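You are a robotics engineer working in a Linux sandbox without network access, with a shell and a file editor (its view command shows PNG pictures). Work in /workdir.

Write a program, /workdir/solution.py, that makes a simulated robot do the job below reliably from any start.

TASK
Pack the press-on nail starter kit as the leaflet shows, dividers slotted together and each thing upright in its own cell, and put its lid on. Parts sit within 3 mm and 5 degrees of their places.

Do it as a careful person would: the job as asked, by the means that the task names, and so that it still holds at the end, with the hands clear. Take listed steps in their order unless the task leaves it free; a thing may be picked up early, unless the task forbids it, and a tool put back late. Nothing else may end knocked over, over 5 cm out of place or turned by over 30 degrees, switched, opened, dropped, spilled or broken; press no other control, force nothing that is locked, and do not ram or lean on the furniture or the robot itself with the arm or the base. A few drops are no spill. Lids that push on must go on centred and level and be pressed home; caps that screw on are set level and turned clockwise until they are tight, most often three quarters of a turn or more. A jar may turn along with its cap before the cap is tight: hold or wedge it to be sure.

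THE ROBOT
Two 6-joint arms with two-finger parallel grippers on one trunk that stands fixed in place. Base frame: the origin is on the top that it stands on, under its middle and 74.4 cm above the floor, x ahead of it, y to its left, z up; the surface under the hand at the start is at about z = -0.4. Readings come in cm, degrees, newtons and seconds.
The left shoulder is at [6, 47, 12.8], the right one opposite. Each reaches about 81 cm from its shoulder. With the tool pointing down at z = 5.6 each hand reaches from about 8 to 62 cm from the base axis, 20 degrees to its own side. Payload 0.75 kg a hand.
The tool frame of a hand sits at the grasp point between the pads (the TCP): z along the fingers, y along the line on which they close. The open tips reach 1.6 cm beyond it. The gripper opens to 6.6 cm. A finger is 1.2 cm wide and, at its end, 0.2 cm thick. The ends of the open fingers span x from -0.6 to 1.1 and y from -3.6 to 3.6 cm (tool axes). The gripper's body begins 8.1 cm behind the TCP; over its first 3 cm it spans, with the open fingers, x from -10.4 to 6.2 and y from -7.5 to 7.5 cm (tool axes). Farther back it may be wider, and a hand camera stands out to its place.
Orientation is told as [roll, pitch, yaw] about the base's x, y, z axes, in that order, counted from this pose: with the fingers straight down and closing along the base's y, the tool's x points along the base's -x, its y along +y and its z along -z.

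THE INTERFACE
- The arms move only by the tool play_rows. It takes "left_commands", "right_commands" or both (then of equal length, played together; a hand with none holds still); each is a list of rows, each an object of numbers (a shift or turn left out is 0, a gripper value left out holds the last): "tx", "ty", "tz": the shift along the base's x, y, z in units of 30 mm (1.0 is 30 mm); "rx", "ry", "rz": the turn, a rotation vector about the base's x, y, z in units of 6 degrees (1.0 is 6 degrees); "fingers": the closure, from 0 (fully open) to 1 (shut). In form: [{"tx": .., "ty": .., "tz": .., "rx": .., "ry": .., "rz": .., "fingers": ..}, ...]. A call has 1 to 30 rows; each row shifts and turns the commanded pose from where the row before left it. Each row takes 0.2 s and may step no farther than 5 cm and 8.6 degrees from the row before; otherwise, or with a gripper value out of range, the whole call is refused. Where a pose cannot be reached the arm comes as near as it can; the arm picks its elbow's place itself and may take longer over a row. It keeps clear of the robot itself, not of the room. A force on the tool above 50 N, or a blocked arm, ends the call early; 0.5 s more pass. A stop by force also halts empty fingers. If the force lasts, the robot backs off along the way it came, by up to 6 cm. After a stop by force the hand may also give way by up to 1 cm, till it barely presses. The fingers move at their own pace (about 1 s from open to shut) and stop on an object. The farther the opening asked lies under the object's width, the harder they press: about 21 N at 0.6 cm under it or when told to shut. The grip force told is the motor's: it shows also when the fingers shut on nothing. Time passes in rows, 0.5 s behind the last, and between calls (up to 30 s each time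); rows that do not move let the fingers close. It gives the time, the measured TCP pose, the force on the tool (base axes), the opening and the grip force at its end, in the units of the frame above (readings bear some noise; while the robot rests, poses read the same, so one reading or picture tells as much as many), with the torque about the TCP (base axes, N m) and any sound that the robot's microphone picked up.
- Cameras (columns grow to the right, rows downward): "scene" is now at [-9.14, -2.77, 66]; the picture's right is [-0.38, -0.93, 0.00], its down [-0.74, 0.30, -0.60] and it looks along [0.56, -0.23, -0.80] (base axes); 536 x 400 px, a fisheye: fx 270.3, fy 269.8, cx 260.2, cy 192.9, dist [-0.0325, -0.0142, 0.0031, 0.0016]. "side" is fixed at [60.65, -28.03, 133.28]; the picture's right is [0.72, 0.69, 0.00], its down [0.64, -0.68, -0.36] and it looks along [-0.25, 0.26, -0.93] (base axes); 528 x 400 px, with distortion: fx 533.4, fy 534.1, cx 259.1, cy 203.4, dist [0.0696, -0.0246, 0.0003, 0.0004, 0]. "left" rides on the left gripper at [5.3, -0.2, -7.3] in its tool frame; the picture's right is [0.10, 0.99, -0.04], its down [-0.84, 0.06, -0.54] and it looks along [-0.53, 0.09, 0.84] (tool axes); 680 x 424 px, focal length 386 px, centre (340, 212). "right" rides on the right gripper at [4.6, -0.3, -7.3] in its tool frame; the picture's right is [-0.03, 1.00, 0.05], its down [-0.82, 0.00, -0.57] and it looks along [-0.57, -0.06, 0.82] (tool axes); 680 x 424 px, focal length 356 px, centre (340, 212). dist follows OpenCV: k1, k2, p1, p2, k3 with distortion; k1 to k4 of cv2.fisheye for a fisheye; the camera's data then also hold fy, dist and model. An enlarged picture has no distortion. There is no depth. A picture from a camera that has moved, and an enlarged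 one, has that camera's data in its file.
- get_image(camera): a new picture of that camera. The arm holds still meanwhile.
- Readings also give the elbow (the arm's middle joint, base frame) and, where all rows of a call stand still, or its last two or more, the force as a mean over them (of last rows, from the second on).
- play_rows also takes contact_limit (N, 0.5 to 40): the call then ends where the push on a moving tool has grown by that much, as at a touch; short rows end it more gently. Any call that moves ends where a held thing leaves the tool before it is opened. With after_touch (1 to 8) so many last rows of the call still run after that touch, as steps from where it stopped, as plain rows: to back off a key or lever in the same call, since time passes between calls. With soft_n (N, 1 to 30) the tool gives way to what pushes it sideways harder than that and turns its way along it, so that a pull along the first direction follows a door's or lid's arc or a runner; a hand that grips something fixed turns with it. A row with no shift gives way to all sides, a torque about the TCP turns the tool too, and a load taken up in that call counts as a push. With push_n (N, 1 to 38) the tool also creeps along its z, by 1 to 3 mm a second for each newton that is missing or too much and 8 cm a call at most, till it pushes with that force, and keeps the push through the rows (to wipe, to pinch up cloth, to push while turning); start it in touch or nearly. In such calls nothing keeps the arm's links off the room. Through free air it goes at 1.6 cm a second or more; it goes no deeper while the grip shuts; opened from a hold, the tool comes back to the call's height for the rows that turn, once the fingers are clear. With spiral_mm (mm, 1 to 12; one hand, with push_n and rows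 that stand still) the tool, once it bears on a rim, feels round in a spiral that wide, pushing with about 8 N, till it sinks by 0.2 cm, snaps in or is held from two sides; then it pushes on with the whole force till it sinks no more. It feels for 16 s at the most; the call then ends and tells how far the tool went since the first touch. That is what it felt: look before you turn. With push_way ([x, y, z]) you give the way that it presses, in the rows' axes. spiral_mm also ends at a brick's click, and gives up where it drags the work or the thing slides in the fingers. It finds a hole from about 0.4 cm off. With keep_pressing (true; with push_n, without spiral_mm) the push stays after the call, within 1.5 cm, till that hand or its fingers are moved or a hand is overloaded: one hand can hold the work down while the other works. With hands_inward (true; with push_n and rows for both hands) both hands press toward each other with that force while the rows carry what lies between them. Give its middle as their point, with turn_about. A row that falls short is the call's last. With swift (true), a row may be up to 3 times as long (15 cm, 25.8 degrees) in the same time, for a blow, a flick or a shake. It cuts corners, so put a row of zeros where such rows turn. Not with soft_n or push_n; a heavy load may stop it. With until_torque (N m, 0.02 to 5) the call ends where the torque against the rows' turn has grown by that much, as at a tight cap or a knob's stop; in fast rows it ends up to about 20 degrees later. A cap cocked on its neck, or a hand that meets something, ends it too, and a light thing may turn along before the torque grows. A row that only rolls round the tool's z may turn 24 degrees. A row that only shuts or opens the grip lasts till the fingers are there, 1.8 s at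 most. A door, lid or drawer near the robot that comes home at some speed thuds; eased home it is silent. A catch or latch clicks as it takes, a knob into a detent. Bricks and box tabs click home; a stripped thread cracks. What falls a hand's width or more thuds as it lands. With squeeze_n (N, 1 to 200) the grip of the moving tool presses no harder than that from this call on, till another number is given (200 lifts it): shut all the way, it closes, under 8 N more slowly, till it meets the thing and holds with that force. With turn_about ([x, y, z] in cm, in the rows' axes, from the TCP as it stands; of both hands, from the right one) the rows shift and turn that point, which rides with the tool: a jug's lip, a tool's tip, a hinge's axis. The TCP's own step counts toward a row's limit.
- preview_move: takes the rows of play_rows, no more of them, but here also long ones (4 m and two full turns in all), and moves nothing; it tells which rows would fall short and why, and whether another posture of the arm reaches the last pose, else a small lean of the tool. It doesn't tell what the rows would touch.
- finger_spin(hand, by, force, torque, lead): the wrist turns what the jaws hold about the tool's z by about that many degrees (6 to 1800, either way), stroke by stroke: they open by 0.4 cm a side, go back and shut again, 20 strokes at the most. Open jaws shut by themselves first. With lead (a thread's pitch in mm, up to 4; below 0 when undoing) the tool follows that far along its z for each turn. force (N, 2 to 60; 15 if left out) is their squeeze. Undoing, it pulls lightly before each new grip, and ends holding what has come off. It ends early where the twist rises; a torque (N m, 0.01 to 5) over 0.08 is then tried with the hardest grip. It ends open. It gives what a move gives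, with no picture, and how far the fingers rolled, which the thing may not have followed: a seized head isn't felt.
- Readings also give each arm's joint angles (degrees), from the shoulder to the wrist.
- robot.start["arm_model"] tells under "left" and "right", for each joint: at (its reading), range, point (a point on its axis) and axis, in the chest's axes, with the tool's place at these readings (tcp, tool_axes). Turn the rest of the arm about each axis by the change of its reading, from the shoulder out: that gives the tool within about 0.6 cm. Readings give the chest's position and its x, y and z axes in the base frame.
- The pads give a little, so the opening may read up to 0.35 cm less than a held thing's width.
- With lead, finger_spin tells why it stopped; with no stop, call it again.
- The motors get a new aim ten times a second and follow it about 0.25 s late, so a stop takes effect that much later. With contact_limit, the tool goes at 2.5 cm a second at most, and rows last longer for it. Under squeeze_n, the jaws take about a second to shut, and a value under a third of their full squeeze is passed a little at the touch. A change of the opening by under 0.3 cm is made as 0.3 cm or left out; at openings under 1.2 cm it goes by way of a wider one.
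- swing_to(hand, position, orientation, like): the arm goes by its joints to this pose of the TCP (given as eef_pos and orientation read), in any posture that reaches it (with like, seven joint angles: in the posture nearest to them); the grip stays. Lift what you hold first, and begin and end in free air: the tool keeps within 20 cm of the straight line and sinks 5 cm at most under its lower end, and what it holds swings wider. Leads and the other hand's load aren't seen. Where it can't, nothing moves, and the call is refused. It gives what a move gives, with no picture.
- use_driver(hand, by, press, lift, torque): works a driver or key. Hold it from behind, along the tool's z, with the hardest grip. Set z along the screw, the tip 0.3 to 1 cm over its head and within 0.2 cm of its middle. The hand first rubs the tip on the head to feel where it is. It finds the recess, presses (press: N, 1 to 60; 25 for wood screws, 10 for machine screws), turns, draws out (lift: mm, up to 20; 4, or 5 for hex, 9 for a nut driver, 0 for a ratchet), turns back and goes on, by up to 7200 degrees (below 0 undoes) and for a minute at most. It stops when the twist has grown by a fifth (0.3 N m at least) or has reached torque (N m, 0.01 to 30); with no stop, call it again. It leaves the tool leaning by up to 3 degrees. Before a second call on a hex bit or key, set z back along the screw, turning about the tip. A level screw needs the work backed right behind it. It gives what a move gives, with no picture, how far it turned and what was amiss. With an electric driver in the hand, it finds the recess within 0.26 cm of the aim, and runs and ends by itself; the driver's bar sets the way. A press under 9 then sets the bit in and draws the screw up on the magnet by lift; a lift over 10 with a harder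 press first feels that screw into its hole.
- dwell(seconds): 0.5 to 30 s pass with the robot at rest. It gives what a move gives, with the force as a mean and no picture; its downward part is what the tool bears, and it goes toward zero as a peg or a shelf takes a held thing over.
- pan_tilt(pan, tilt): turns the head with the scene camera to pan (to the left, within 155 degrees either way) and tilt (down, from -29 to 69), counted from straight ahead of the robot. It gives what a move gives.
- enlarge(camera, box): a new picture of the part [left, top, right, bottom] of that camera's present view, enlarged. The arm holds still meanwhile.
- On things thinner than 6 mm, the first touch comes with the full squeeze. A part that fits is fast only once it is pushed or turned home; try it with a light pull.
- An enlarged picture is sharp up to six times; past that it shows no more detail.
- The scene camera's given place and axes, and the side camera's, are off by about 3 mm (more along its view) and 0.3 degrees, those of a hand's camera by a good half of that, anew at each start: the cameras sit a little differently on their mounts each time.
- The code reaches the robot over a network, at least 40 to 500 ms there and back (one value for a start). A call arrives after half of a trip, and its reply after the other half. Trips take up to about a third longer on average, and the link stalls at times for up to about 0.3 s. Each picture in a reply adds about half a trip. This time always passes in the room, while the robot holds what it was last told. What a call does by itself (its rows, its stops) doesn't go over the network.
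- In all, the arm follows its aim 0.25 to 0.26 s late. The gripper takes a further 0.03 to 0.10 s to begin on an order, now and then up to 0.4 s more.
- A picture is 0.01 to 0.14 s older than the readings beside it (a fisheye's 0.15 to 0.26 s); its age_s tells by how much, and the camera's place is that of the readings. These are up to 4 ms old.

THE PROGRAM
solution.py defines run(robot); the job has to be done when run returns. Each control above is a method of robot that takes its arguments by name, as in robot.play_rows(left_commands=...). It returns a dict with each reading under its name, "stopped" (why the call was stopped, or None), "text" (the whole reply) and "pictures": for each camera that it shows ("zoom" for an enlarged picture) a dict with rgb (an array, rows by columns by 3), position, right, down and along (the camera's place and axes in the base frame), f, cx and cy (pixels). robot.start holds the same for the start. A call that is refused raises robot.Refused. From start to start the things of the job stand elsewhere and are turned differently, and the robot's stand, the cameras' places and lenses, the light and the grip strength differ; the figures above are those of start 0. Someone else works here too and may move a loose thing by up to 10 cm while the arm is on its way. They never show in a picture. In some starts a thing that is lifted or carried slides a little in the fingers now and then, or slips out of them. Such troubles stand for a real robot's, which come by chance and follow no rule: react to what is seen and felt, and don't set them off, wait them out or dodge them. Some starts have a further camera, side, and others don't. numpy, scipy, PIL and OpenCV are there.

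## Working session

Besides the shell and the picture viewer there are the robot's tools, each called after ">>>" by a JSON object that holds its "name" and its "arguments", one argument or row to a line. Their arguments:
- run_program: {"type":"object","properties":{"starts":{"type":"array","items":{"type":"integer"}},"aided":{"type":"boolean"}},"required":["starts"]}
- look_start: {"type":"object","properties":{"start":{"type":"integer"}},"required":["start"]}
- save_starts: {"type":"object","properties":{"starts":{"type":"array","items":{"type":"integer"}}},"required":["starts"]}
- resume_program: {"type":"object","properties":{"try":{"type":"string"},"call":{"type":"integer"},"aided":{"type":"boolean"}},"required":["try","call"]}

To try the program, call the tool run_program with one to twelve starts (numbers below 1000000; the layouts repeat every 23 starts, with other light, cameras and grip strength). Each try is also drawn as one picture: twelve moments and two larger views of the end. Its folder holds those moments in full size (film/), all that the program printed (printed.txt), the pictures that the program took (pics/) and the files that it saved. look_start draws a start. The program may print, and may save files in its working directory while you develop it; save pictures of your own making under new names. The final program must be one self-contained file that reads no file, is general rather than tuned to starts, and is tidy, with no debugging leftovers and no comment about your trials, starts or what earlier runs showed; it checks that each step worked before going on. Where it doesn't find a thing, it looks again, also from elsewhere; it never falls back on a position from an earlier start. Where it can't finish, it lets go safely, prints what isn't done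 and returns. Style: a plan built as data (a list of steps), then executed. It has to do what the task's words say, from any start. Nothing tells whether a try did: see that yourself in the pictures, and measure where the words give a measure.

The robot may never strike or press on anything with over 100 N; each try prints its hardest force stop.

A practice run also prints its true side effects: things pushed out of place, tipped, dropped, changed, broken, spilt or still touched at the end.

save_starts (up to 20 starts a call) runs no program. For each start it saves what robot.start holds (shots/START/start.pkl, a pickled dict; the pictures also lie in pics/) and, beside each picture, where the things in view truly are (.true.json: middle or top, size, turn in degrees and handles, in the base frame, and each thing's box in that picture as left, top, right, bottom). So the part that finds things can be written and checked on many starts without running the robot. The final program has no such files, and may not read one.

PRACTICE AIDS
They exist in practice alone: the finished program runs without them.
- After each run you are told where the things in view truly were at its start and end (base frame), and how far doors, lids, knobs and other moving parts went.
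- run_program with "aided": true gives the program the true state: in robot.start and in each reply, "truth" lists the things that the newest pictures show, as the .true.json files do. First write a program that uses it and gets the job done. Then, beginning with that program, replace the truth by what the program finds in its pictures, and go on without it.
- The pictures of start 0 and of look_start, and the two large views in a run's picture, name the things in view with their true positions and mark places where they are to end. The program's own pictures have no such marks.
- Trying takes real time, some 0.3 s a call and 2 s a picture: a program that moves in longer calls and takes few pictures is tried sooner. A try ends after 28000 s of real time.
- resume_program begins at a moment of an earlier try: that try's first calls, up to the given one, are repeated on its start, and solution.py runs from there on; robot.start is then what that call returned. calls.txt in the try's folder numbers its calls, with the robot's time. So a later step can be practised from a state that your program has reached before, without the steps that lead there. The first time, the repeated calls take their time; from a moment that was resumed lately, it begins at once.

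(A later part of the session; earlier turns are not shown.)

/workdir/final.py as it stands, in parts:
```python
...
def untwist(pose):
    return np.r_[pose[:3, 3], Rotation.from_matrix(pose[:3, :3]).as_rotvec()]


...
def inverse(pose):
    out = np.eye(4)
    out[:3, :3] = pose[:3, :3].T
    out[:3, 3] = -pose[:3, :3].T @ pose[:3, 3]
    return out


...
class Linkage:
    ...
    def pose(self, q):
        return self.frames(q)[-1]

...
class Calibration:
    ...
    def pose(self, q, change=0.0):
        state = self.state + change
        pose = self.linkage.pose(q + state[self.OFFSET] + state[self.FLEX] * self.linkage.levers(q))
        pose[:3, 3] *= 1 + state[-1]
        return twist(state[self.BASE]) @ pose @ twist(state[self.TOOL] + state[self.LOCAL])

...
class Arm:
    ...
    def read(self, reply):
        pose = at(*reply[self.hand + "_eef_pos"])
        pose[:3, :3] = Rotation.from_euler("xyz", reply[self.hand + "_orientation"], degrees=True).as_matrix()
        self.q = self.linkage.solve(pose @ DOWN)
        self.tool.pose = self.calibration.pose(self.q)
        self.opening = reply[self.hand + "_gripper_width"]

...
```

```bash
cd /workdir && cat src/40_arm.py src/45_plan.py
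```

```text
# ---------------------------------------------------------------- the arms

DOWN = twist([0, 0, 0, 0, np.pi, 0])
JOINT_AXES = (2, 1, 1, 2, 1, 2)
FULL_OPENING = 6.6
TIP, PAD_MIDDLE = 1.56, 0.3

# In the tool's frame: the rail, the housing, the camera and the wrist.
BULK = Shape([block((-3, 3), (-7.8, 7.8), (-10.4, -7.4)), block((-10.8, -3), (-2.6, 2.6), (-17, -10.5)),
              block((3, 6.9), (-1.3, 1.3), (-9.6, -6.8)), block((-3.8, 2.8), (-2.8, 2.8), (-22, -10.4))])
# Cross sections of a finger: z, the span in x, and the span outward from its pad.
FINGER = np.array([(TIP, -0.23, 0.79, 0.03, 0.16), (-2.4, -1.8, 1.72, 0.48, 1.45),
                   (-4.3, -2.3, 3.0, 0.6, 2.3), (-6.5, -2.6, 3.0, 0.75, 2.65)])


def finger_points(opening, side, sections=FINGER):
    z, low, high, inner, outer = np.transpose(sections)
    return np.vstack([np.c_[x, side * (opening / 2 + y), z] for x in (low, (low + high) / 2, high)
                      for y in (inner, outer)])


class Trouble(Exception):
    """Something is not as it should be for going on."""


class Linkage:
    """An arm as its readings have it. Angles count from an arm that points straight up."""

    def __init__(self, start, hand):
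        model = start["arm_model"][hand]
        points = np.array([model["point"][k] for k in (1, 3, 5)] + [model["tcp"]])
        self.shoulder = start["chest position"] + points[0] @ np.array(start["chest axes"])
        self.upper, self.fore, self.hand = norm(np.diff(points, axis=0))

    def frames(self, q):
        """The frame of each joint and, last, that of the tool."""
        pose, frames = at(*self.shoulder), []
        for angle, axis, length in zip(q, JOINT_AXES, (0, self.upper, self.fore, 0, 0, self.hand)):
            frames.append(pose @ twist(angle * np.eye(6)[3 + axis]))
            pose = frames[-1] @ at(z=length)
        return np.array(frames + [pose])

    def pose(self, q):
        return self.frames(q)[-1]

    def solve(self, pose):
        """Joint angles for a tool pose; the elbow comes out straight if it is out of reach."""
        upper, fore = self.upper, self.fore
        wrist = pose[:3, 3] - self.hand * pose[:3, 2] - self.shoulder
        bend = np.arccos(np.clip((wrist @ wrist - upper ** 2 - fore ** 2) / (2 * upper * fore), -1, 1))
        lean = np.arctan2(norm(wrist[:2]), wrist[2]) - np.arctan2(fore * np.sin(bend), upper + fore * np.cos(bend))
        swing = np.arctan2(wrist[1], wrist[0])
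        rest = twist([0, 0, 0, 0, -lean - bend, 0]) @ at(yaw=-swing) @ pose
        return np.array([swing, lean, bend, np.arctan2(rest[1, 2], rest[0, 2]),
                         np.arccos(np.clip(rest[2, 2], -1, 1)), np.arctan2(rest[2, 1], -rest[2, 0])])

    def jacobian(self, q):
        """Per joint: the tool's shift in the base's axes and its turn in its own."""
        frames = self.frames(q)
        axes = frames[range(6), :3, JOINT_AXES]
        return np.hstack([np.cross(axes, frames[6, :3, 3] - frames[:6, :3, 3]), axes @ frames[6, :3, :3]]).T

    def levers(self, q):
        """The lever that the arm's weight has on each joint, in forearm lengths."""
        frames = self.frames(q)
        axes = frames[range(6), :3, JOINT_AXES]
        arms = apply(frames[6], [0, 0, -self.hand / 2]) - frames[:6, :3, 3]
        arms[1] += 0.55 * (frames[2, :3, 3] - frames[1, :3, 3])
        return (axes[:, 0] * arms[:, 1] - axes[:, 1] * arms[:, 0]) / self.fore


class Calibration:
    """Where the tool truly is for given readings; a Kalman filter fed by the hand camera."""

    OFFSET, FLEX, BASE, TOOL, LOCAL = (slice(k, k + 6) for k in range(0, 30, 6))
    SPREAD = np.concatenate([
        np.array([0.8, 0.8, 0.8, 2.5, 2.5, 2.5]) * DEG, np.array([0, 0.4, 0.4, 1, 1, 0]) * DEG,
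        [0.6] * 3 + [0.4 * DEG] * 3, [0.06] * 3 + [0.25 * DEG] * 3, [0.06] * 3 + [0.15 * DEG] * 3, [0.01]])

    def __init__(self, linkage):
        self.linkage, self.q = linkage, np.zeros(6)
        self.state, self.covariance = np.zeros(len(self.SPREAD)), np.diag(self.SPREAD ** 2)

    def pose(self, q, change=0.0):
        state = self.state + change
        pose = self.linkage.pose(q + state[self.OFFSET] + state[self.FLEX] * self.linkage.levers(q))
        pose[:3, 3] *= 1 + state[-1]
        return twist(state[self.BASE]) @ pose @ twist(state[self.TOOL] + state[self.LOCAL])

    def solve(self, pose):
        state = self.state
        pose = inverse(twist(state[self.BASE])) @ pose @ inverse(twist(state[self.TOOL] + state[self.LOCAL]))
        pose[:3, 3] /= 1 + state[-1]
        q = self.linkage.solve(pose) - state[self.OFFSET]
        return q - state[self.FLEX] * self.linkage.levers(q)

    def sensitivity(self):
        back = inverse(self.pose(self.q))
        return np.array([untwist(back @ self.pose(self.q, 1e-5 * e)) for e in np.eye(len(self.state))]).T / 1e-5

    def predict(self, q):
        """Lets the local correction fade with the way gone. Returns the tool's pose and covariance."""
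        kept = np.ones(len(self.state))
        kept[self.LOCAL] = 0.93 * np.exp(-np.sum(((q - self.q) / [0.5, 0.7, 0.7, 1, 1, 2]) ** 2))
        self.q, self.state = q, self.state * kept
        self.covariance = self.covariance * np.outer(kept, kept) + np.diag((1 - kept ** 2) * self.SPREAD ** 2)
        sensitivity = self.sensitivity()
        return self.pose(q), sensitivity @ self.covariance @ sensitivity.T

    def correct(self, pose, covariance):
        """Takes in the tool's pose and covariance from a fit that began with the prediction."""
        sensitivity = self.sensitivity()
        predicted = sensitivity @ self.covariance @ sensitivity.T
        gain = self.covariance @ sensitivity.T @ np.linalg.inv(predicted)
        self.state = self.state + gain @ untwist(inverse(self.pose(self.q)) @ pose)
        self.state = self.state + gain @ untwist(inverse(self.pose(self.q)) @ pose)
        self.covariance = self.covariance - gain @ (predicted - covariance) @ gain.T


class Motors:
    """Turns wanted joint angles into rows, leading each joint by its sag and its friction.

    Both are learnt from the readings, and so is the commanded pose, which the robot does not tell.
    """

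    SAG, FRICTION = slice(6, 12), slice(12, 18)

    def __init__(self, linkage, q):
        self.linkage = linkage
        self.state = np.r_[np.zeros(6), 0, 0.59, 0.56, 1.5, 1.5, 0, 0.26, 0.58, 0.46, 0.11, 0.1, 0.32] * DEG
        self.covariance = np.diag((0.15 * self.state) ** 2)
        self.anchor(q, 0.3)

    def anchor(self, q, doubt):
        """Guesses the commanded pose anew from where the arm rests."""
        self.command = self.linkage.pose(q + 0.8 * self.state[self.SAG] * self.linkage.levers(q))
        self.covariance = block_diag(np.diag([doubt] * 3 + [1.5 * doubt * DEG] * 3) ** 2, self.covariance[6:, 6:])
        self.direction = np.zeros(6)

    def rows(self, q, path):
        rows = []
        for aim in path:
            self.direction = np.sign(aim - q) * (np.abs(aim - q) > np.array([4, 5, 6, 8, 8, 12]) * 0.01 * DEG)
            q = np.where(self.direction, aim, q)
            lead = self.state[self.SAG] * self.linkage.levers(aim) + self.state[self.FRICTION] * self.direction
            command = self.linkage.pose(aim + lead)
            step = np.r_[(command - self.command)[:3, 3] / 3, untwist(command @ inverse(self.command))[3:] / (6 * DEG)]
            pieces = int(max(norm(step[:3]) / 1.6, norm(step[3:]) / 1.4)) + 1
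            rows += [dict(zip(("tx", "ty", "tz", "rx", "ry", "rz"), map(float, step / pieces)))] * pieces
            self.command = command
        return rows

    def learn(self, before, q):
        """Learns from how far the joints that have just moved freely trail the command."""
        to_joints = np.linalg.pinv(self.linkage.jacobian(q))
        model = np.hstack([-to_joints, np.diag(self.linkage.levers(q)), np.diag(self.direction)])
        noise = to_joints @ np.diag([0.05] * 3 + [0.1 * DEG] * 3) ** 2 @ to_joints.T + np.eye(6) * (0.11 * DEG) ** 2
        self.covariance[:6, :6] += np.diag([0.015] * 3 + [0.02 * DEG] * 3) ** 2
        surprise = wrap(self.linkage.solve(self.command) - q) - model @ self.state
        expected = model @ self.covariance @ model.T + noise
        use = ((q - before) * self.direction > 0.1 * DEG) & (surprise ** 2 < 12 * expected.diagonal())
        if use.any():
            gain = self.covariance @ model[use].T @ np.linalg.inv(expected[np.ix_(use, use)])
            self.state = self.state + gain @ surprise[use]
            self.covariance = self.covariance - gain @ model[use] @ self.covariance
            self.command = at(*self.state[:3]) @ self.command @ twist([0, 0, 0, *self.state[3:6]])
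            self.state[:6] = 0


class Arm:
    """One arm with its gripper and camera. Poses given to it are true ones."""

    def __init__(self, robot, hand):
        self.robot, self.hand = robot, hand
        self.linkage = Linkage(robot.start, hand)
        self.calibration = Calibration(self.linkage)
        self.tool = Body(np.eye(4))
        self.held, self.grasp, self.source, self.attempts = None, None, None, 0
        self.read(robot.start)
        self.motors = Motors(self.linkage, self.q)
        self.mount = inverse(self.tool.pose) @ View(robot.start["pictures"][hand]).pose
        self.rest = at(*self.linkage.shoulder * [1, 0.96, 0] + [20, 0, 28]) @ DOWN

    def read(self, reply):
        pose = at(*reply[self.hand + "_eef_pos"])
        pose[:3, :3] = Rotation.from_euler("xyz", reply[self.hand + "_orientation"], degrees=True).as_matrix()
        self.q = self.linkage.solve(pose @ DOWN)
        self.tool.pose = self.calibration.pose(self.q)
        self.opening = reply[self.hand + "_gripper_width"]

    def play(self, rows, **options):
        try:
            reply = self.robot.play_rows(**{self.hand + "_commands": rows}, **options)
            self.read(reply)
            reason = reply["stopped"]
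        except self.robot.Refused as refusal:
            reason = refusal
        if reason:
            self.motors.anchor(self.q, 1.0)
            raise Trouble(f"the {self.hand} arm stopped: {reason}")

    def follow(self, path, touching=False):
        """Goes through these joint angles, one row each."""
        before = self.q
        rows = self.motors.rows(self.q, path)
        for first in range(0, len(rows), 30):
            self.play(rows[first:first + 30])
        if np.abs(wrap(self.q - path[-1])).max() > 8 * DEG:
            self.motors.anchor(self.q, 1.0)
            raise Trouble(f"the {self.hand} arm fell short")
        if not touching:
            self.motors.learn(before, self.q)

    def line(self, start, end, pace):
        """Joint angles along a straight line, at a pace in cm a row."""
        shift, turn = end[:3, 3] - start[:3, 3], untwist(inverse(start) @ end)[3:]
        count = int(max(norm(shift), norm(turn) * 20) / pace) + 1
        return [self.calibration.solve(at(*share * shift) @ start @ twist([0, 0, 0, *share * turn]))
                for share in np.arange(1, count + 1) / count]

    def move(self, pose, pace=1.0, touching=False):
        self.follow(self.line(self.tool.pose, pose, pace), touching)

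    def align(self, pose, points, play, offset=np.eye(4), pace=1.0):
        """Brings a frame, offset from the tool, to a pose, until its points are right within a play along its axes."""
        self.move(pose @ inverse(offset), pace)
        goal, extra = self.calibration.solve(pose @ inverse(offset)), np.zeros(6)
        for patience in np.linspace(1, 1.8, 10):
            miss = apply(inverse(pose) @ self.tool.pose @ offset, points) - points
            if np.all(np.abs(miss) < np.multiply(play, patience)):
                break
            before = self.q
            self.follow([goal + extra])
            stuck = (goal - self.q) * np.sign(goal - before) > 0.5 * np.abs(goal - before)
            extra = np.clip(extra + 0.6 * (goal - self.q), -0.3 * DEG, 0.3 * DEG) * stuck

    def set_fingers(self, opening):
        if abs(opening - self.opening) > 0.15:
            self.play([{"fingers": float(np.clip(1 - opening / FULL_OPENING, 0, 1))}])

    def shut(self, grasp):
        """Grips. A thick thing is met slowly first, so that it is not jolted."""
        for squeeze in (5, grasp.squeeze) if grasp.width > 0.6 else (grasp.squeeze,):
            self.play([{"fingers": 1.0}], squeeze_n=squeeze)

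    def grips(self, grasp):
        return max(0.25 * grasp.width, grasp.width - 0.45) < self.opening < grasp.width + 0.3

    def view(self):
        view = View(self.robot.get_image(camera=self.hand)["pictures"][self.hand])
        view.pose, view.parent = self.mount, self.tool
        return view

    def hide_fingers(self, view, margin):
        for side, sections in itertools.product(SIDES, zip(FINGER, FINGER[1:])):
            view.hide(apply(self.tool.pose, finger_points(self.opening, side, sections)), margin)

    def hide(self, view):
        """Marks what the whole arm covers in a head view."""
        self.hide_fingers(view, 0.002 * view.f)
        for solid in BULK.solids:
            view.hide(apply(self.tool.pose, solid), 0.002 * view.f)
        joints = self.linkage.frames(self.q)[[1, 2, 4], :3, 3]
        ball = 4.5 * unit(np.array(list(itertools.product((-1, 0, 1), repeat=3))))
        for ends in (joints[:2], joints[1:]):
            view.hide((ends[:, None] + ball).reshape(-1, 3), 1)

    def find_mount(self):
        """Corrects the camera's place on the gripper by the outlines of the open fingers."""
        view, scene = self.view(), Scene()
        scene.ground, scene.tones["finger"] = tone(np.full((2, 2, 3), 170)), tone([COLOURS["finger"]] * 2)
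        shape = Shape([(finger_points(self.opening, side, FINGER[:2]), "finger") for side in SIDES])
        fingers = Body(np.eye(4), shape, self.tool)
        for side in SIDES:
            view.hide(apply(self.tool.pose, finger_points(self.opening, side, FINGER[1:])), 8)
        fit(scene, [(view, fingers)], {view: np.diag([0.16] * 3 + [0.2 * DEG] * 3) ** 2}, (26, 18, 12, 8, 5, 3, 2, 2))
        found = support(view, scene.edges(view, fingers), 2.5).mean() > 0.5
        if found:
            self.mount = view.pose
        return found


# ---------------------------------------------------------------- choosing grasps and ways

# pose: the tool in the part's frame; opening: of the fingers before and after they hold it; squeeze: in N.
Grasp = namedtuple("Grasp", "pose width opening squeeze", defaults=[200])
# A pose to leave a part in, at an extra cost, coming down by some rise.
End = namedtuple("End", "extra pose rise step")
# before: the other arm's route to the source, if that is in the air.
Route = namedtuple("Route", "cost arm grasp source destination end before", defaults=[None] * 6)
BULK_POINTS = np.vstack([np.linspace(*BULK.points[ends], 6) for ends in BULK.ends])
FINGER_SECTIONS = np.vstack([np.linspace(*FINGER[:2], 10), np.linspace(*FINGER[1:3], 4)[1:], FINGER[3]])
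FINE_SECTIONS = np.vstack([np.linspace(*ends, 70) for ends in zip(FINGER, FINGER[1:])])
PADS = at(PAD_MIDDLE, 0, TIP - 0.6)


def alike(part, pose):
    """All poses in which the part looks as it does in this one."""
    turns = part.kind.turns or 24
    return [pose @ at(yaw=2 * np.pi * k / turns) for k in range(turns)]


def both_fingers(opening, sections=FINGER_SECTIONS):
    return np.vstack([finger_points(opening, side, sections) for side in SIDES])


def grasps(part, any_way):
    """The ways of holding a part: from above by its grips, or any way that its shape allows."""
    flips = (0, np.pi) if part.kind.turns == 1 or any_way and part.kind.turns == 2 else (0,)
    grips, tilts = part.kind.grips, (0, 12, -12, 24, -24, 34, -34)
    if any_way:
        grips, tilts = grips + part.kind.spare_grips, range(-180, 180, 10)
    for grip, flip, tilt in itertools.product(grips, flips, tilts):
        spot = at(*(part.scale - 1) * grip.spot[:3, 3]) @ grip.spot @ at(yaw=flip)
        pose = spot @ twist([0, 0, 0, 0, tilt * DEG, 0]) @ DOWN @ at(-PAD_MIDDLE, 0, grip.depth - TIP)
        width = grip.width * part.scale
        if part.shape.distance(apply(pose, np.vstack([both_fingers(width + 0.2), BULK_POINTS]))).min() > 0:
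            yield Grasp(pose, width, max(width + 0.7, 1.3), 6 if grip is EDGE_GRIP else 200)


def strain(arm, pose):
    """How awkward a tool pose is for an arm; infinite if it is out of its range."""
    _, _, bend, roll, pitch, spin = np.abs(arm.calibration.solve(pose)) / DEG
    if not (24 < bend < 135 and roll < 110 and 22 < pitch < 119 and spin < 165):
        return np.inf
    return (max(45 - bend, 0) / 12) ** 2 + (max(35 - pitch, 0) / 10) ** 2 + (max(spin - 150, 0) / 15) ** 2


def gripper_shape(opening):
    return Shape([(solid, None) for solid in BULK.solids]
                 + [(finger_points(opening, side, ends), None) for side in SIDES for ends in zip(FINGER, FINGER[1:])])


def crowding(pose, opening, obstacles):
    """How poor a tool pose is for the room that it leaves; infinite if there is none."""
    finger_room = clearance(apply(pose, both_fingers(opening)), obstacles, 0.6)
    if -0.08 < finger_room < 0.4:
        # A thin wall may pass between the first, sparse points.
        finger_room = clearance(apply(pose, both_fingers(opening, FINE_SECTIONS)), obstacles, finger_room)
    bulk_room = clearance(apply(pose, BULK_POINTS), obstacles, 2.5)
    if finger_room <= -0.08 or bulk_room < 0.6:
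        return np.inf
    return ((0.6 - finger_room) / 0.4) ** 4 + (2.5 - bulk_room) ** 2


class Planner:
    """Weighs the ways of moving one part, with everything else where it is now."""

    def __init__(self, scene, arms, part):
        self.arms, self.part, self.costs = arms, part, {}
        table = Body(at(z=scene.table), Shape([block((-20, 90), (-70, 70), (-5, -0.2))]))
        self.obstacles = scene.others(part) + [Body(np.eye(4), STANDS), table]

    def cost(self, arm, pose, opening, rise):
        """How poor a pose is for gripping or letting go, if the tool must rise so far from it."""
        key = (arm.hand, pose.round(3).tobytes(), opening, rise)
        if key not in self.costs:
            lean = np.arccos(np.clip(-pose[2, 2], -1, 1))
            cost = max(strain(arm, pose), strain(arm, at(z=rise) @ pose)) if lean < 62 * DEG else np.inf
            if cost < np.inf:
                housing_in_view = max(unit(pose[:2, 3] + [9, 0]) @ unit(pose[:2, 0]) + 0.4, 0)
                cost += crowding(pose, opening, self.obstacles) + (lean / (28 * DEG)) ** 2
                cost += 1.2 * housing_in_view ** 2 + 0.1 * (1 + pose[0, 0])
            self.costs[key] = cost
        return self.costs[key]

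    def best_end(self, arm, grasp, ends):
        """The least cost of a grasp at any of the ends, with the part's pose and the end for it."""
        return min(((end.extra + self.cost(arm, pose @ grasp.pose, grasp.opening, end.rise), pose, end)
                    for end in ends for pose in alike(self.part, end.pose)), key=FIRST)

    def takes(self, source, holder):
        """The beginnings of all routes from a pose, the cheapest first."""
        if holder:
            return [Route(0, holder, holder.grasp._replace(pose=inverse(self.part.pose)), source)]
        routes = []
        for arm, grasp in itertools.product(self.arms, grasps(self.part, source[2, 2] < np.cos(4 * DEG))):
            cost, start, _ = self.best_end(arm, grasp, [End(0, source, 7.0, None)])
            if cost < np.inf:
                routes.append(Route(cost, arm, grasp, start))
        return sorted(routes, key=FIRST)

    def finished(self, take, ends):
        cost, destination, end = self.best_end(take.arm, take.grasp, ends)
        return take._replace(cost=take.cost + cost, destination=destination, end=end)

    def route(self, source, ends, holder=None):
        """The best arm and grasp for taking the part from a pose to one of the ends."""
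        best = Route(np.inf)
        for take in self.takes(source, holder):
            if take.cost < best.cost:
                best = min(best, self.finished(take, ends), key=FIRST)
        return best

    def relay(self, source, ends, holder=None):
        """The best route on which one hand holds the part out in the air, and the other takes it on."""
        best, onward = Route(np.inf), {}
        meeting = at(23, 0, 13 + self.part.shape.radius)
        for give in self.takes(source, holder)[:40]:
            taker = next(arm for arm in self.arms if arm is not give.arm)
            if taker not in onward:
                onward[taker] = [self.finished(Route(0, taker, grasp), ends) for grasp in grasps(self.part, False)]
            giver = Body(give.grasp.pose, gripper_shape(give.grasp.opening))
            for route, turn in itertools.product(onward[taker], alike(self.part, np.eye(4))):
                tool = turn @ route.grasp.pose
                if give.cost + route.cost < best.cost and abs(tool[:3, 2] @ giver.pose[:3, 2]) < 0.6:
                    up = -unit(tool[:3, 2] + giver.pose[:3, 2])
                    left = unit(giver.pose[:3, 2] - tool[:3, 2]) * np.sign(taker.linkage.shoulder[1])
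                    pose = meeting @ block_diag([np.cross(left, up), left, up], 1) @ at(*-self.part.shape.middle)
                    cost = give.cost + route.cost + crowding(tool, route.grasp.opening, [giver])
                    cost += strain(give.arm, pose @ giver.pose) + strain(taker, pose @ tool)
                    relay = route._replace(cost=cost, source=pose @ turn, before=give._replace(destination=pose))
                    best = min(best, relay, key=FIRST)
        return best._replace(cost=best.cost + 10)


def lowest(pose, points):
    return apply(pose, points)[:, 2].min()


def sweep(arm, load, start, end):
    """Joint angles for a smooth swing between two poses on which no point of the load dips."""
    first, last = arm.calibration.solve(start), arm.calibration.solve(end)
    turn = np.abs(last - first) / DEG
    count = int(1.3 * max(norm(end[:3, 3] - start[:3, 3]) / 3.8, (turn[0] + turn[5]) / 8, turn.max() / 7)) + 1
    path = []
    for time in np.arange(1, count + 1) / count:
        share = time - np.sin(2 * np.pi * time) / 20
        pose = arm.calibration.pose(first + share * (last - first))
        pose[2, 3] += (1 - share) * lowest(start, load) + share * lowest(end, load) - lowest(pose, load)
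        path.append(arm.calibration.solve(pose))
    return path


def way(scene, arm, end):
    """Joint angles that take the tool up, over everything and clear of the leaflet, and down to a pose."""
    load = np.vstack([both_fingers(arm.opening, FINGER), BULK_POINTS])
    if arm.held:
        load = np.vstack([load, apply(arm.held.pose, arm.held.shape.points)])
    standing = scene.others(arm.tool)
    tall = [body for body in standing if body.name == "leaflet"] + [Body(np.eye(4), STANDS)]
    top = max([body.points()[:, 2].max() for body in standing if body not in tall], default=0)
    start = arm.tool.pose
    first, last = (at(z=max(top + 2 - lowest(pose, load), 0)) @ pose for pose in (start, end))
    best = (-np.inf, None)
    for back in (0, 5, 10, 15):
        turning_x = max(first[0, 3], last[0, 3]) - back
        detour = [at(x=turning_x - pose[0, 3]) @ pose for pose in (first, last) if pose[0, 3] > turning_x]
        stops = [first, *detour, last]
        path = [q for ends in zip(stops, stops[1:]) for q in sweep(arm, load, *ends)]
        room = [clearance(apply(arm.calibration.pose(q), load), tall, 3.0) for q in path]
        best = max(best, (min(room) - 0.05 * back, path), key=FIRST)
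        if min(room) == 3.0:
            break
    rise = arm.line(start, first, 1.2) if first[2, 3] > start[2, 3] else []
    sink = arm.line(last, end, 1.2) if last[2, 3] > end[2, 3] else []
    return rise + best[1] + sink
```

```bash
cd /workdir && ls && grep -n "def correct" -A32 src/*.py | head -80
```

```text
__pycache__
cache
final.py
final_024.py
par.json
pics
runs
scs.pkl
shots
solution.py
src
start0
tools
src/40_arm.py:112:    def correct(self, pose, covariance):
src/40_arm.py-113-        """Takes in the tool's pose and covariance from a fit that began with the prediction."""
src/40_arm.py-114-        sensitivity = self.sensitivity()
src/40_arm.py-115-        predicted = sensitivity @ self.covariance @ sensitivity.T
src/40_arm.py-116-        gain = self.covariance @ sensitivity.T @ np.linalg.inv(predicted)
src/40_arm.py-117-        self.state = self.state + gain @ untwist(inverse(self.pose(self.q)) @ pose)
src/40_arm.py-118-        self.state = self.state + gain @ untwist(inverse(self.pose(self.q)) @ pose)
src/40_arm.py-119-        self.covariance = self.covariance - gain @ (predicted - covariance) @ gain.T
src/40_arm.py-120-
src/40_arm.py-121-
src/40_arm.py-122-class Motors:
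src/40_arm.py-123-    """Turns wanted joint angles into rows, leading each joint by its sag and its friction.
src/40_arm.py-124-
src/40_arm.py-125-    Both are learnt from the readings, and so is the commanded pose, which the robot does not tell.
src/40_arm.py-126-    """
src/40_arm.py-127-
src/40_arm.py-128-    SAG, FRICTION = slice(6, 12), slice(12, 18)
src/40_arm.py-129-
src/40_arm.py-130-    def __init__(self, linkage, q):
src/40_arm.py-131-        self.linkage = linkage
src/40_arm.py-132-        self.state = np.r_[np.zeros(6), 0, 0.59, 0.56, 1.5, 1.5, 0, 0.26, 0.58, 0.46, 0.11, 0.1, 0.32] * DEG
src/40_arm.py-133-        self.covariance = np.diag((0.15 * self.state) ** 2)
src/40_arm.py-134-        self.anchor(q, 0.3)
src/40_arm.py-135-
src/40_arm.py-136-    def anchor(self, q, doubt):
src/40_arm.py-137-        """Guesses the commanded pose anew from where the arm rests."""
src/40_arm.py-138-        self.command = self.linkage.pose(q + 0.8 * self.state[self.SAG] * self.linkage.levers(q))
src/40_arm.py-139-        self.covariance = block_diag(np.diag([doubt] * 3 + [1.5 * doubt * DEG] * 3) ** 2, self.covariance[6:, 6:])
src/40_arm.py-140-        self.direction = np.zeros(6)
src/40_arm.py-141-
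src/40_arm.py-142-    def rows(self, q, path):
src/40_arm.py-143-        rows = []
src/40_arm.py-144-        for aim in path:
```

```bash
cd /workdir && cat tools/build.sh && cat tools/chk.py && awk 'length>120' final.py | wc -l && wc -l final.py && grep -n "open(\|import \|print(" final.py
```

```text
cd /workdir; cat src/[0-9]*.py > final.py; cat final.py src/dbg.py > solution.py; python3 -m py_compile solution.py && wc -l final.py
"""stdin lines: start boxx boxy yaw, then x y pairs of cell things (in order, any may be missing); the scale is fitted"""
import sys,numpy as np
G=np.array([((k%4-1.5)*4.6,2.3-4.6*(k//4)) for k in range(8)])
for l in sys.stdin:
    v=np.array(l.split(),float); a=np.radians(v[3]); P=(v[4:].reshape(-1,2)-v[1:3])@np.array([[np.cos(a),-np.sin(a)],[np.sin(a),np.cos(a)]])
    k=np.linalg.norm(P[:,None]-G*.95,axis=2).argmin(1); s=np.sum(P*G[k])/np.sum(G[k]**2)
    print(int(v[0]),''.join(map(str,k)),'scale %.3f'%s,np.round(10*np.linalg.norm(P-s*G[k],axis=1),1))
0
2126 final.py
7:import contextlib
8:import copy
9:import itertools
10:from collections import namedtuple
11:from operator import itemgetter
13:import cv2
14:import numpy as np
15:from scipy import ndimage
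16:from scipy.linalg import block_diag
17:from scipy.optimize import linear_sum_assignment
18:from scipy.spatial import ConvexHull
19:from scipy.spatial.transform import Rotation
2124:        print(f"Stopped because {trouble}. Not packed: {', '.join(undone)}.")
```

```bash
cd /workdir && python3 - <<'E'
p='src/40_arm.py'
s=open(p).read()
l="        self.state = self.state + gain @ untwist(inverse(self.pose(self.q)) @ pose)\n"
assert s.count(l+l)==1
s=s.replace(l+l,"        for _ in range(2):\n    "+l)
open(p,'w').write(s)
E
sh tools/build.sh && cp final.py solution.py && python3 -m py_compile solution.py && awk 'length>120' solution.py | wc -l && head -30 solution.py && tail -75 solution.py; python3 -m pyflakes solution.py 2>&1 | head
```

```text
2126 final.py
0
"""Packs the press-on nail starter kit.

Every part has a shape model whose edges are fitted to the pictures of the head
and hand cameras. The same fits calibrate the arms, whose readings are off by
millimetres and degrees. Lengths are in cm, angles in radians, poses are 4x4.
"""
import contextlib
import copy
import itertools
from collections import namedtuple
from operator import itemgetter

import cv2
import numpy as np
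from scipy import ndimage
from scipy.linalg import block_diag
from scipy.optimize import linear_sum_assignment
from scipy.spatial import ConvexHull
from scipy.spatial.transform import Rotation

DEG = np.pi / 180
UP = np.array([0.0, 0.0, 1.0])
FIRST = itemgetter(0)


# ---------------------------------------------------------------- geometry

def twist(d):
    """The pose given by a shift d[:3] and a rotation vector d[3:]."""
    pose = np.eye(4)

    def free_hands(self):
        """Notes what has slipped away, and draws the empty hands back and opens them."""
        for arm in self.arms:
            arm.read(self.robot.dwell(seconds=0.5))
            if arm.held and arm.opening < max(0.25 * arm.grasp.width, arm.grasp.width - 0.5):
                self.lose(arm.held)
                arm.held = None
            if not arm.held and arm.opening < FULL_OPENING - 0.3:
                arm.set_fingers(max(arm.opening + 0.5, 1.3))
                arm.move(arm.tool.pose @ at(z=-4))
                self.park(arm)
                arm.set_fingers(FULL_OPENING)

    def put_aside(self):
        """Sets down what the hands hold, on the bare table or where it came from, and parks them."""
        self.free_hands()
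        for arm in self.arms:
            if arm.held:
                ends = [End(0, spot, 2.0, None) for spot in self.free_spots(arm.held) or [arm.source]]
                route = Planner(self.scene, self.arms, arm.held).route(arm.held.world(), ends, arm)
                self.travel(arm, (route.destination if route.arm else arm.source) @ inverse(arm.held.pose))
                self.let_go(arm, None)
            self.park(arm)

    def persist(self, action, *arguments):
        """Does something; after trouble, it takes stock and tries again."""
        for attempt in range(5):
            try:
                if attempt:
                    self.free_hands()
                    self.take_stock()
                return action(*arguments)
            except Trouble as trouble:
                last = trouble
        raise last

    def complete(self, stage):
        """Carries out the steps of a stage until a check of them all finds them done.

        A step that fails for good is taken up again after the others, which may have been in its way.
        """
        reason = "a part does not stay in its place"
        for within in (0.2, 0.25, 0.3):
            for step in stage:
                try:
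                    self.persist(self.achieve, step, within)
                except Trouble as trouble:
                    reason = trouble
                    self.put_aside()
            self.persist(self.take_stock)
            if all(self.is_done(step, within + 0.05) for step in stage):
                return
        raise Trouble(reason)


def run(robot):
    job, plan = Job(robot), make_plan(SHORT_DIVIDERS, CELL_THINGS, CASES)
    try:
        job.survey()
        for arm in reversed(job.arms):
            job.persist(job.calibrate, arm)
        job.persist(job.take_stock)
        view, leaflet, box = job.head.reference, job.parts["leaflet"], job.parts["box"]
        plan = make_plan(sorted(SHORT_DIVIDERS, key=lambda name: norm(job.parts[name].middle() - box.middle())),
                         read_leaflet(job.scene, view, leaflet, CELL_SPOTS, CELL_THINGS),
                         read_leaflet(job.scene, view, leaflet, POCKET_SPOTS, CASES))
        while plan:
            job.complete(plan[0])
            plan.pop(0)
    except Trouble as trouble:
        undone = [step.part for stage in plan for step in stage if not job.is_done(step, 0.3)]
        print(f"Stopped because {trouble}. Not packed: {', '.join(undone)}.")
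        with contextlib.suppress(Trouble):
            job.persist(job.put_aside)
python3.13: No module named pyflakes
```

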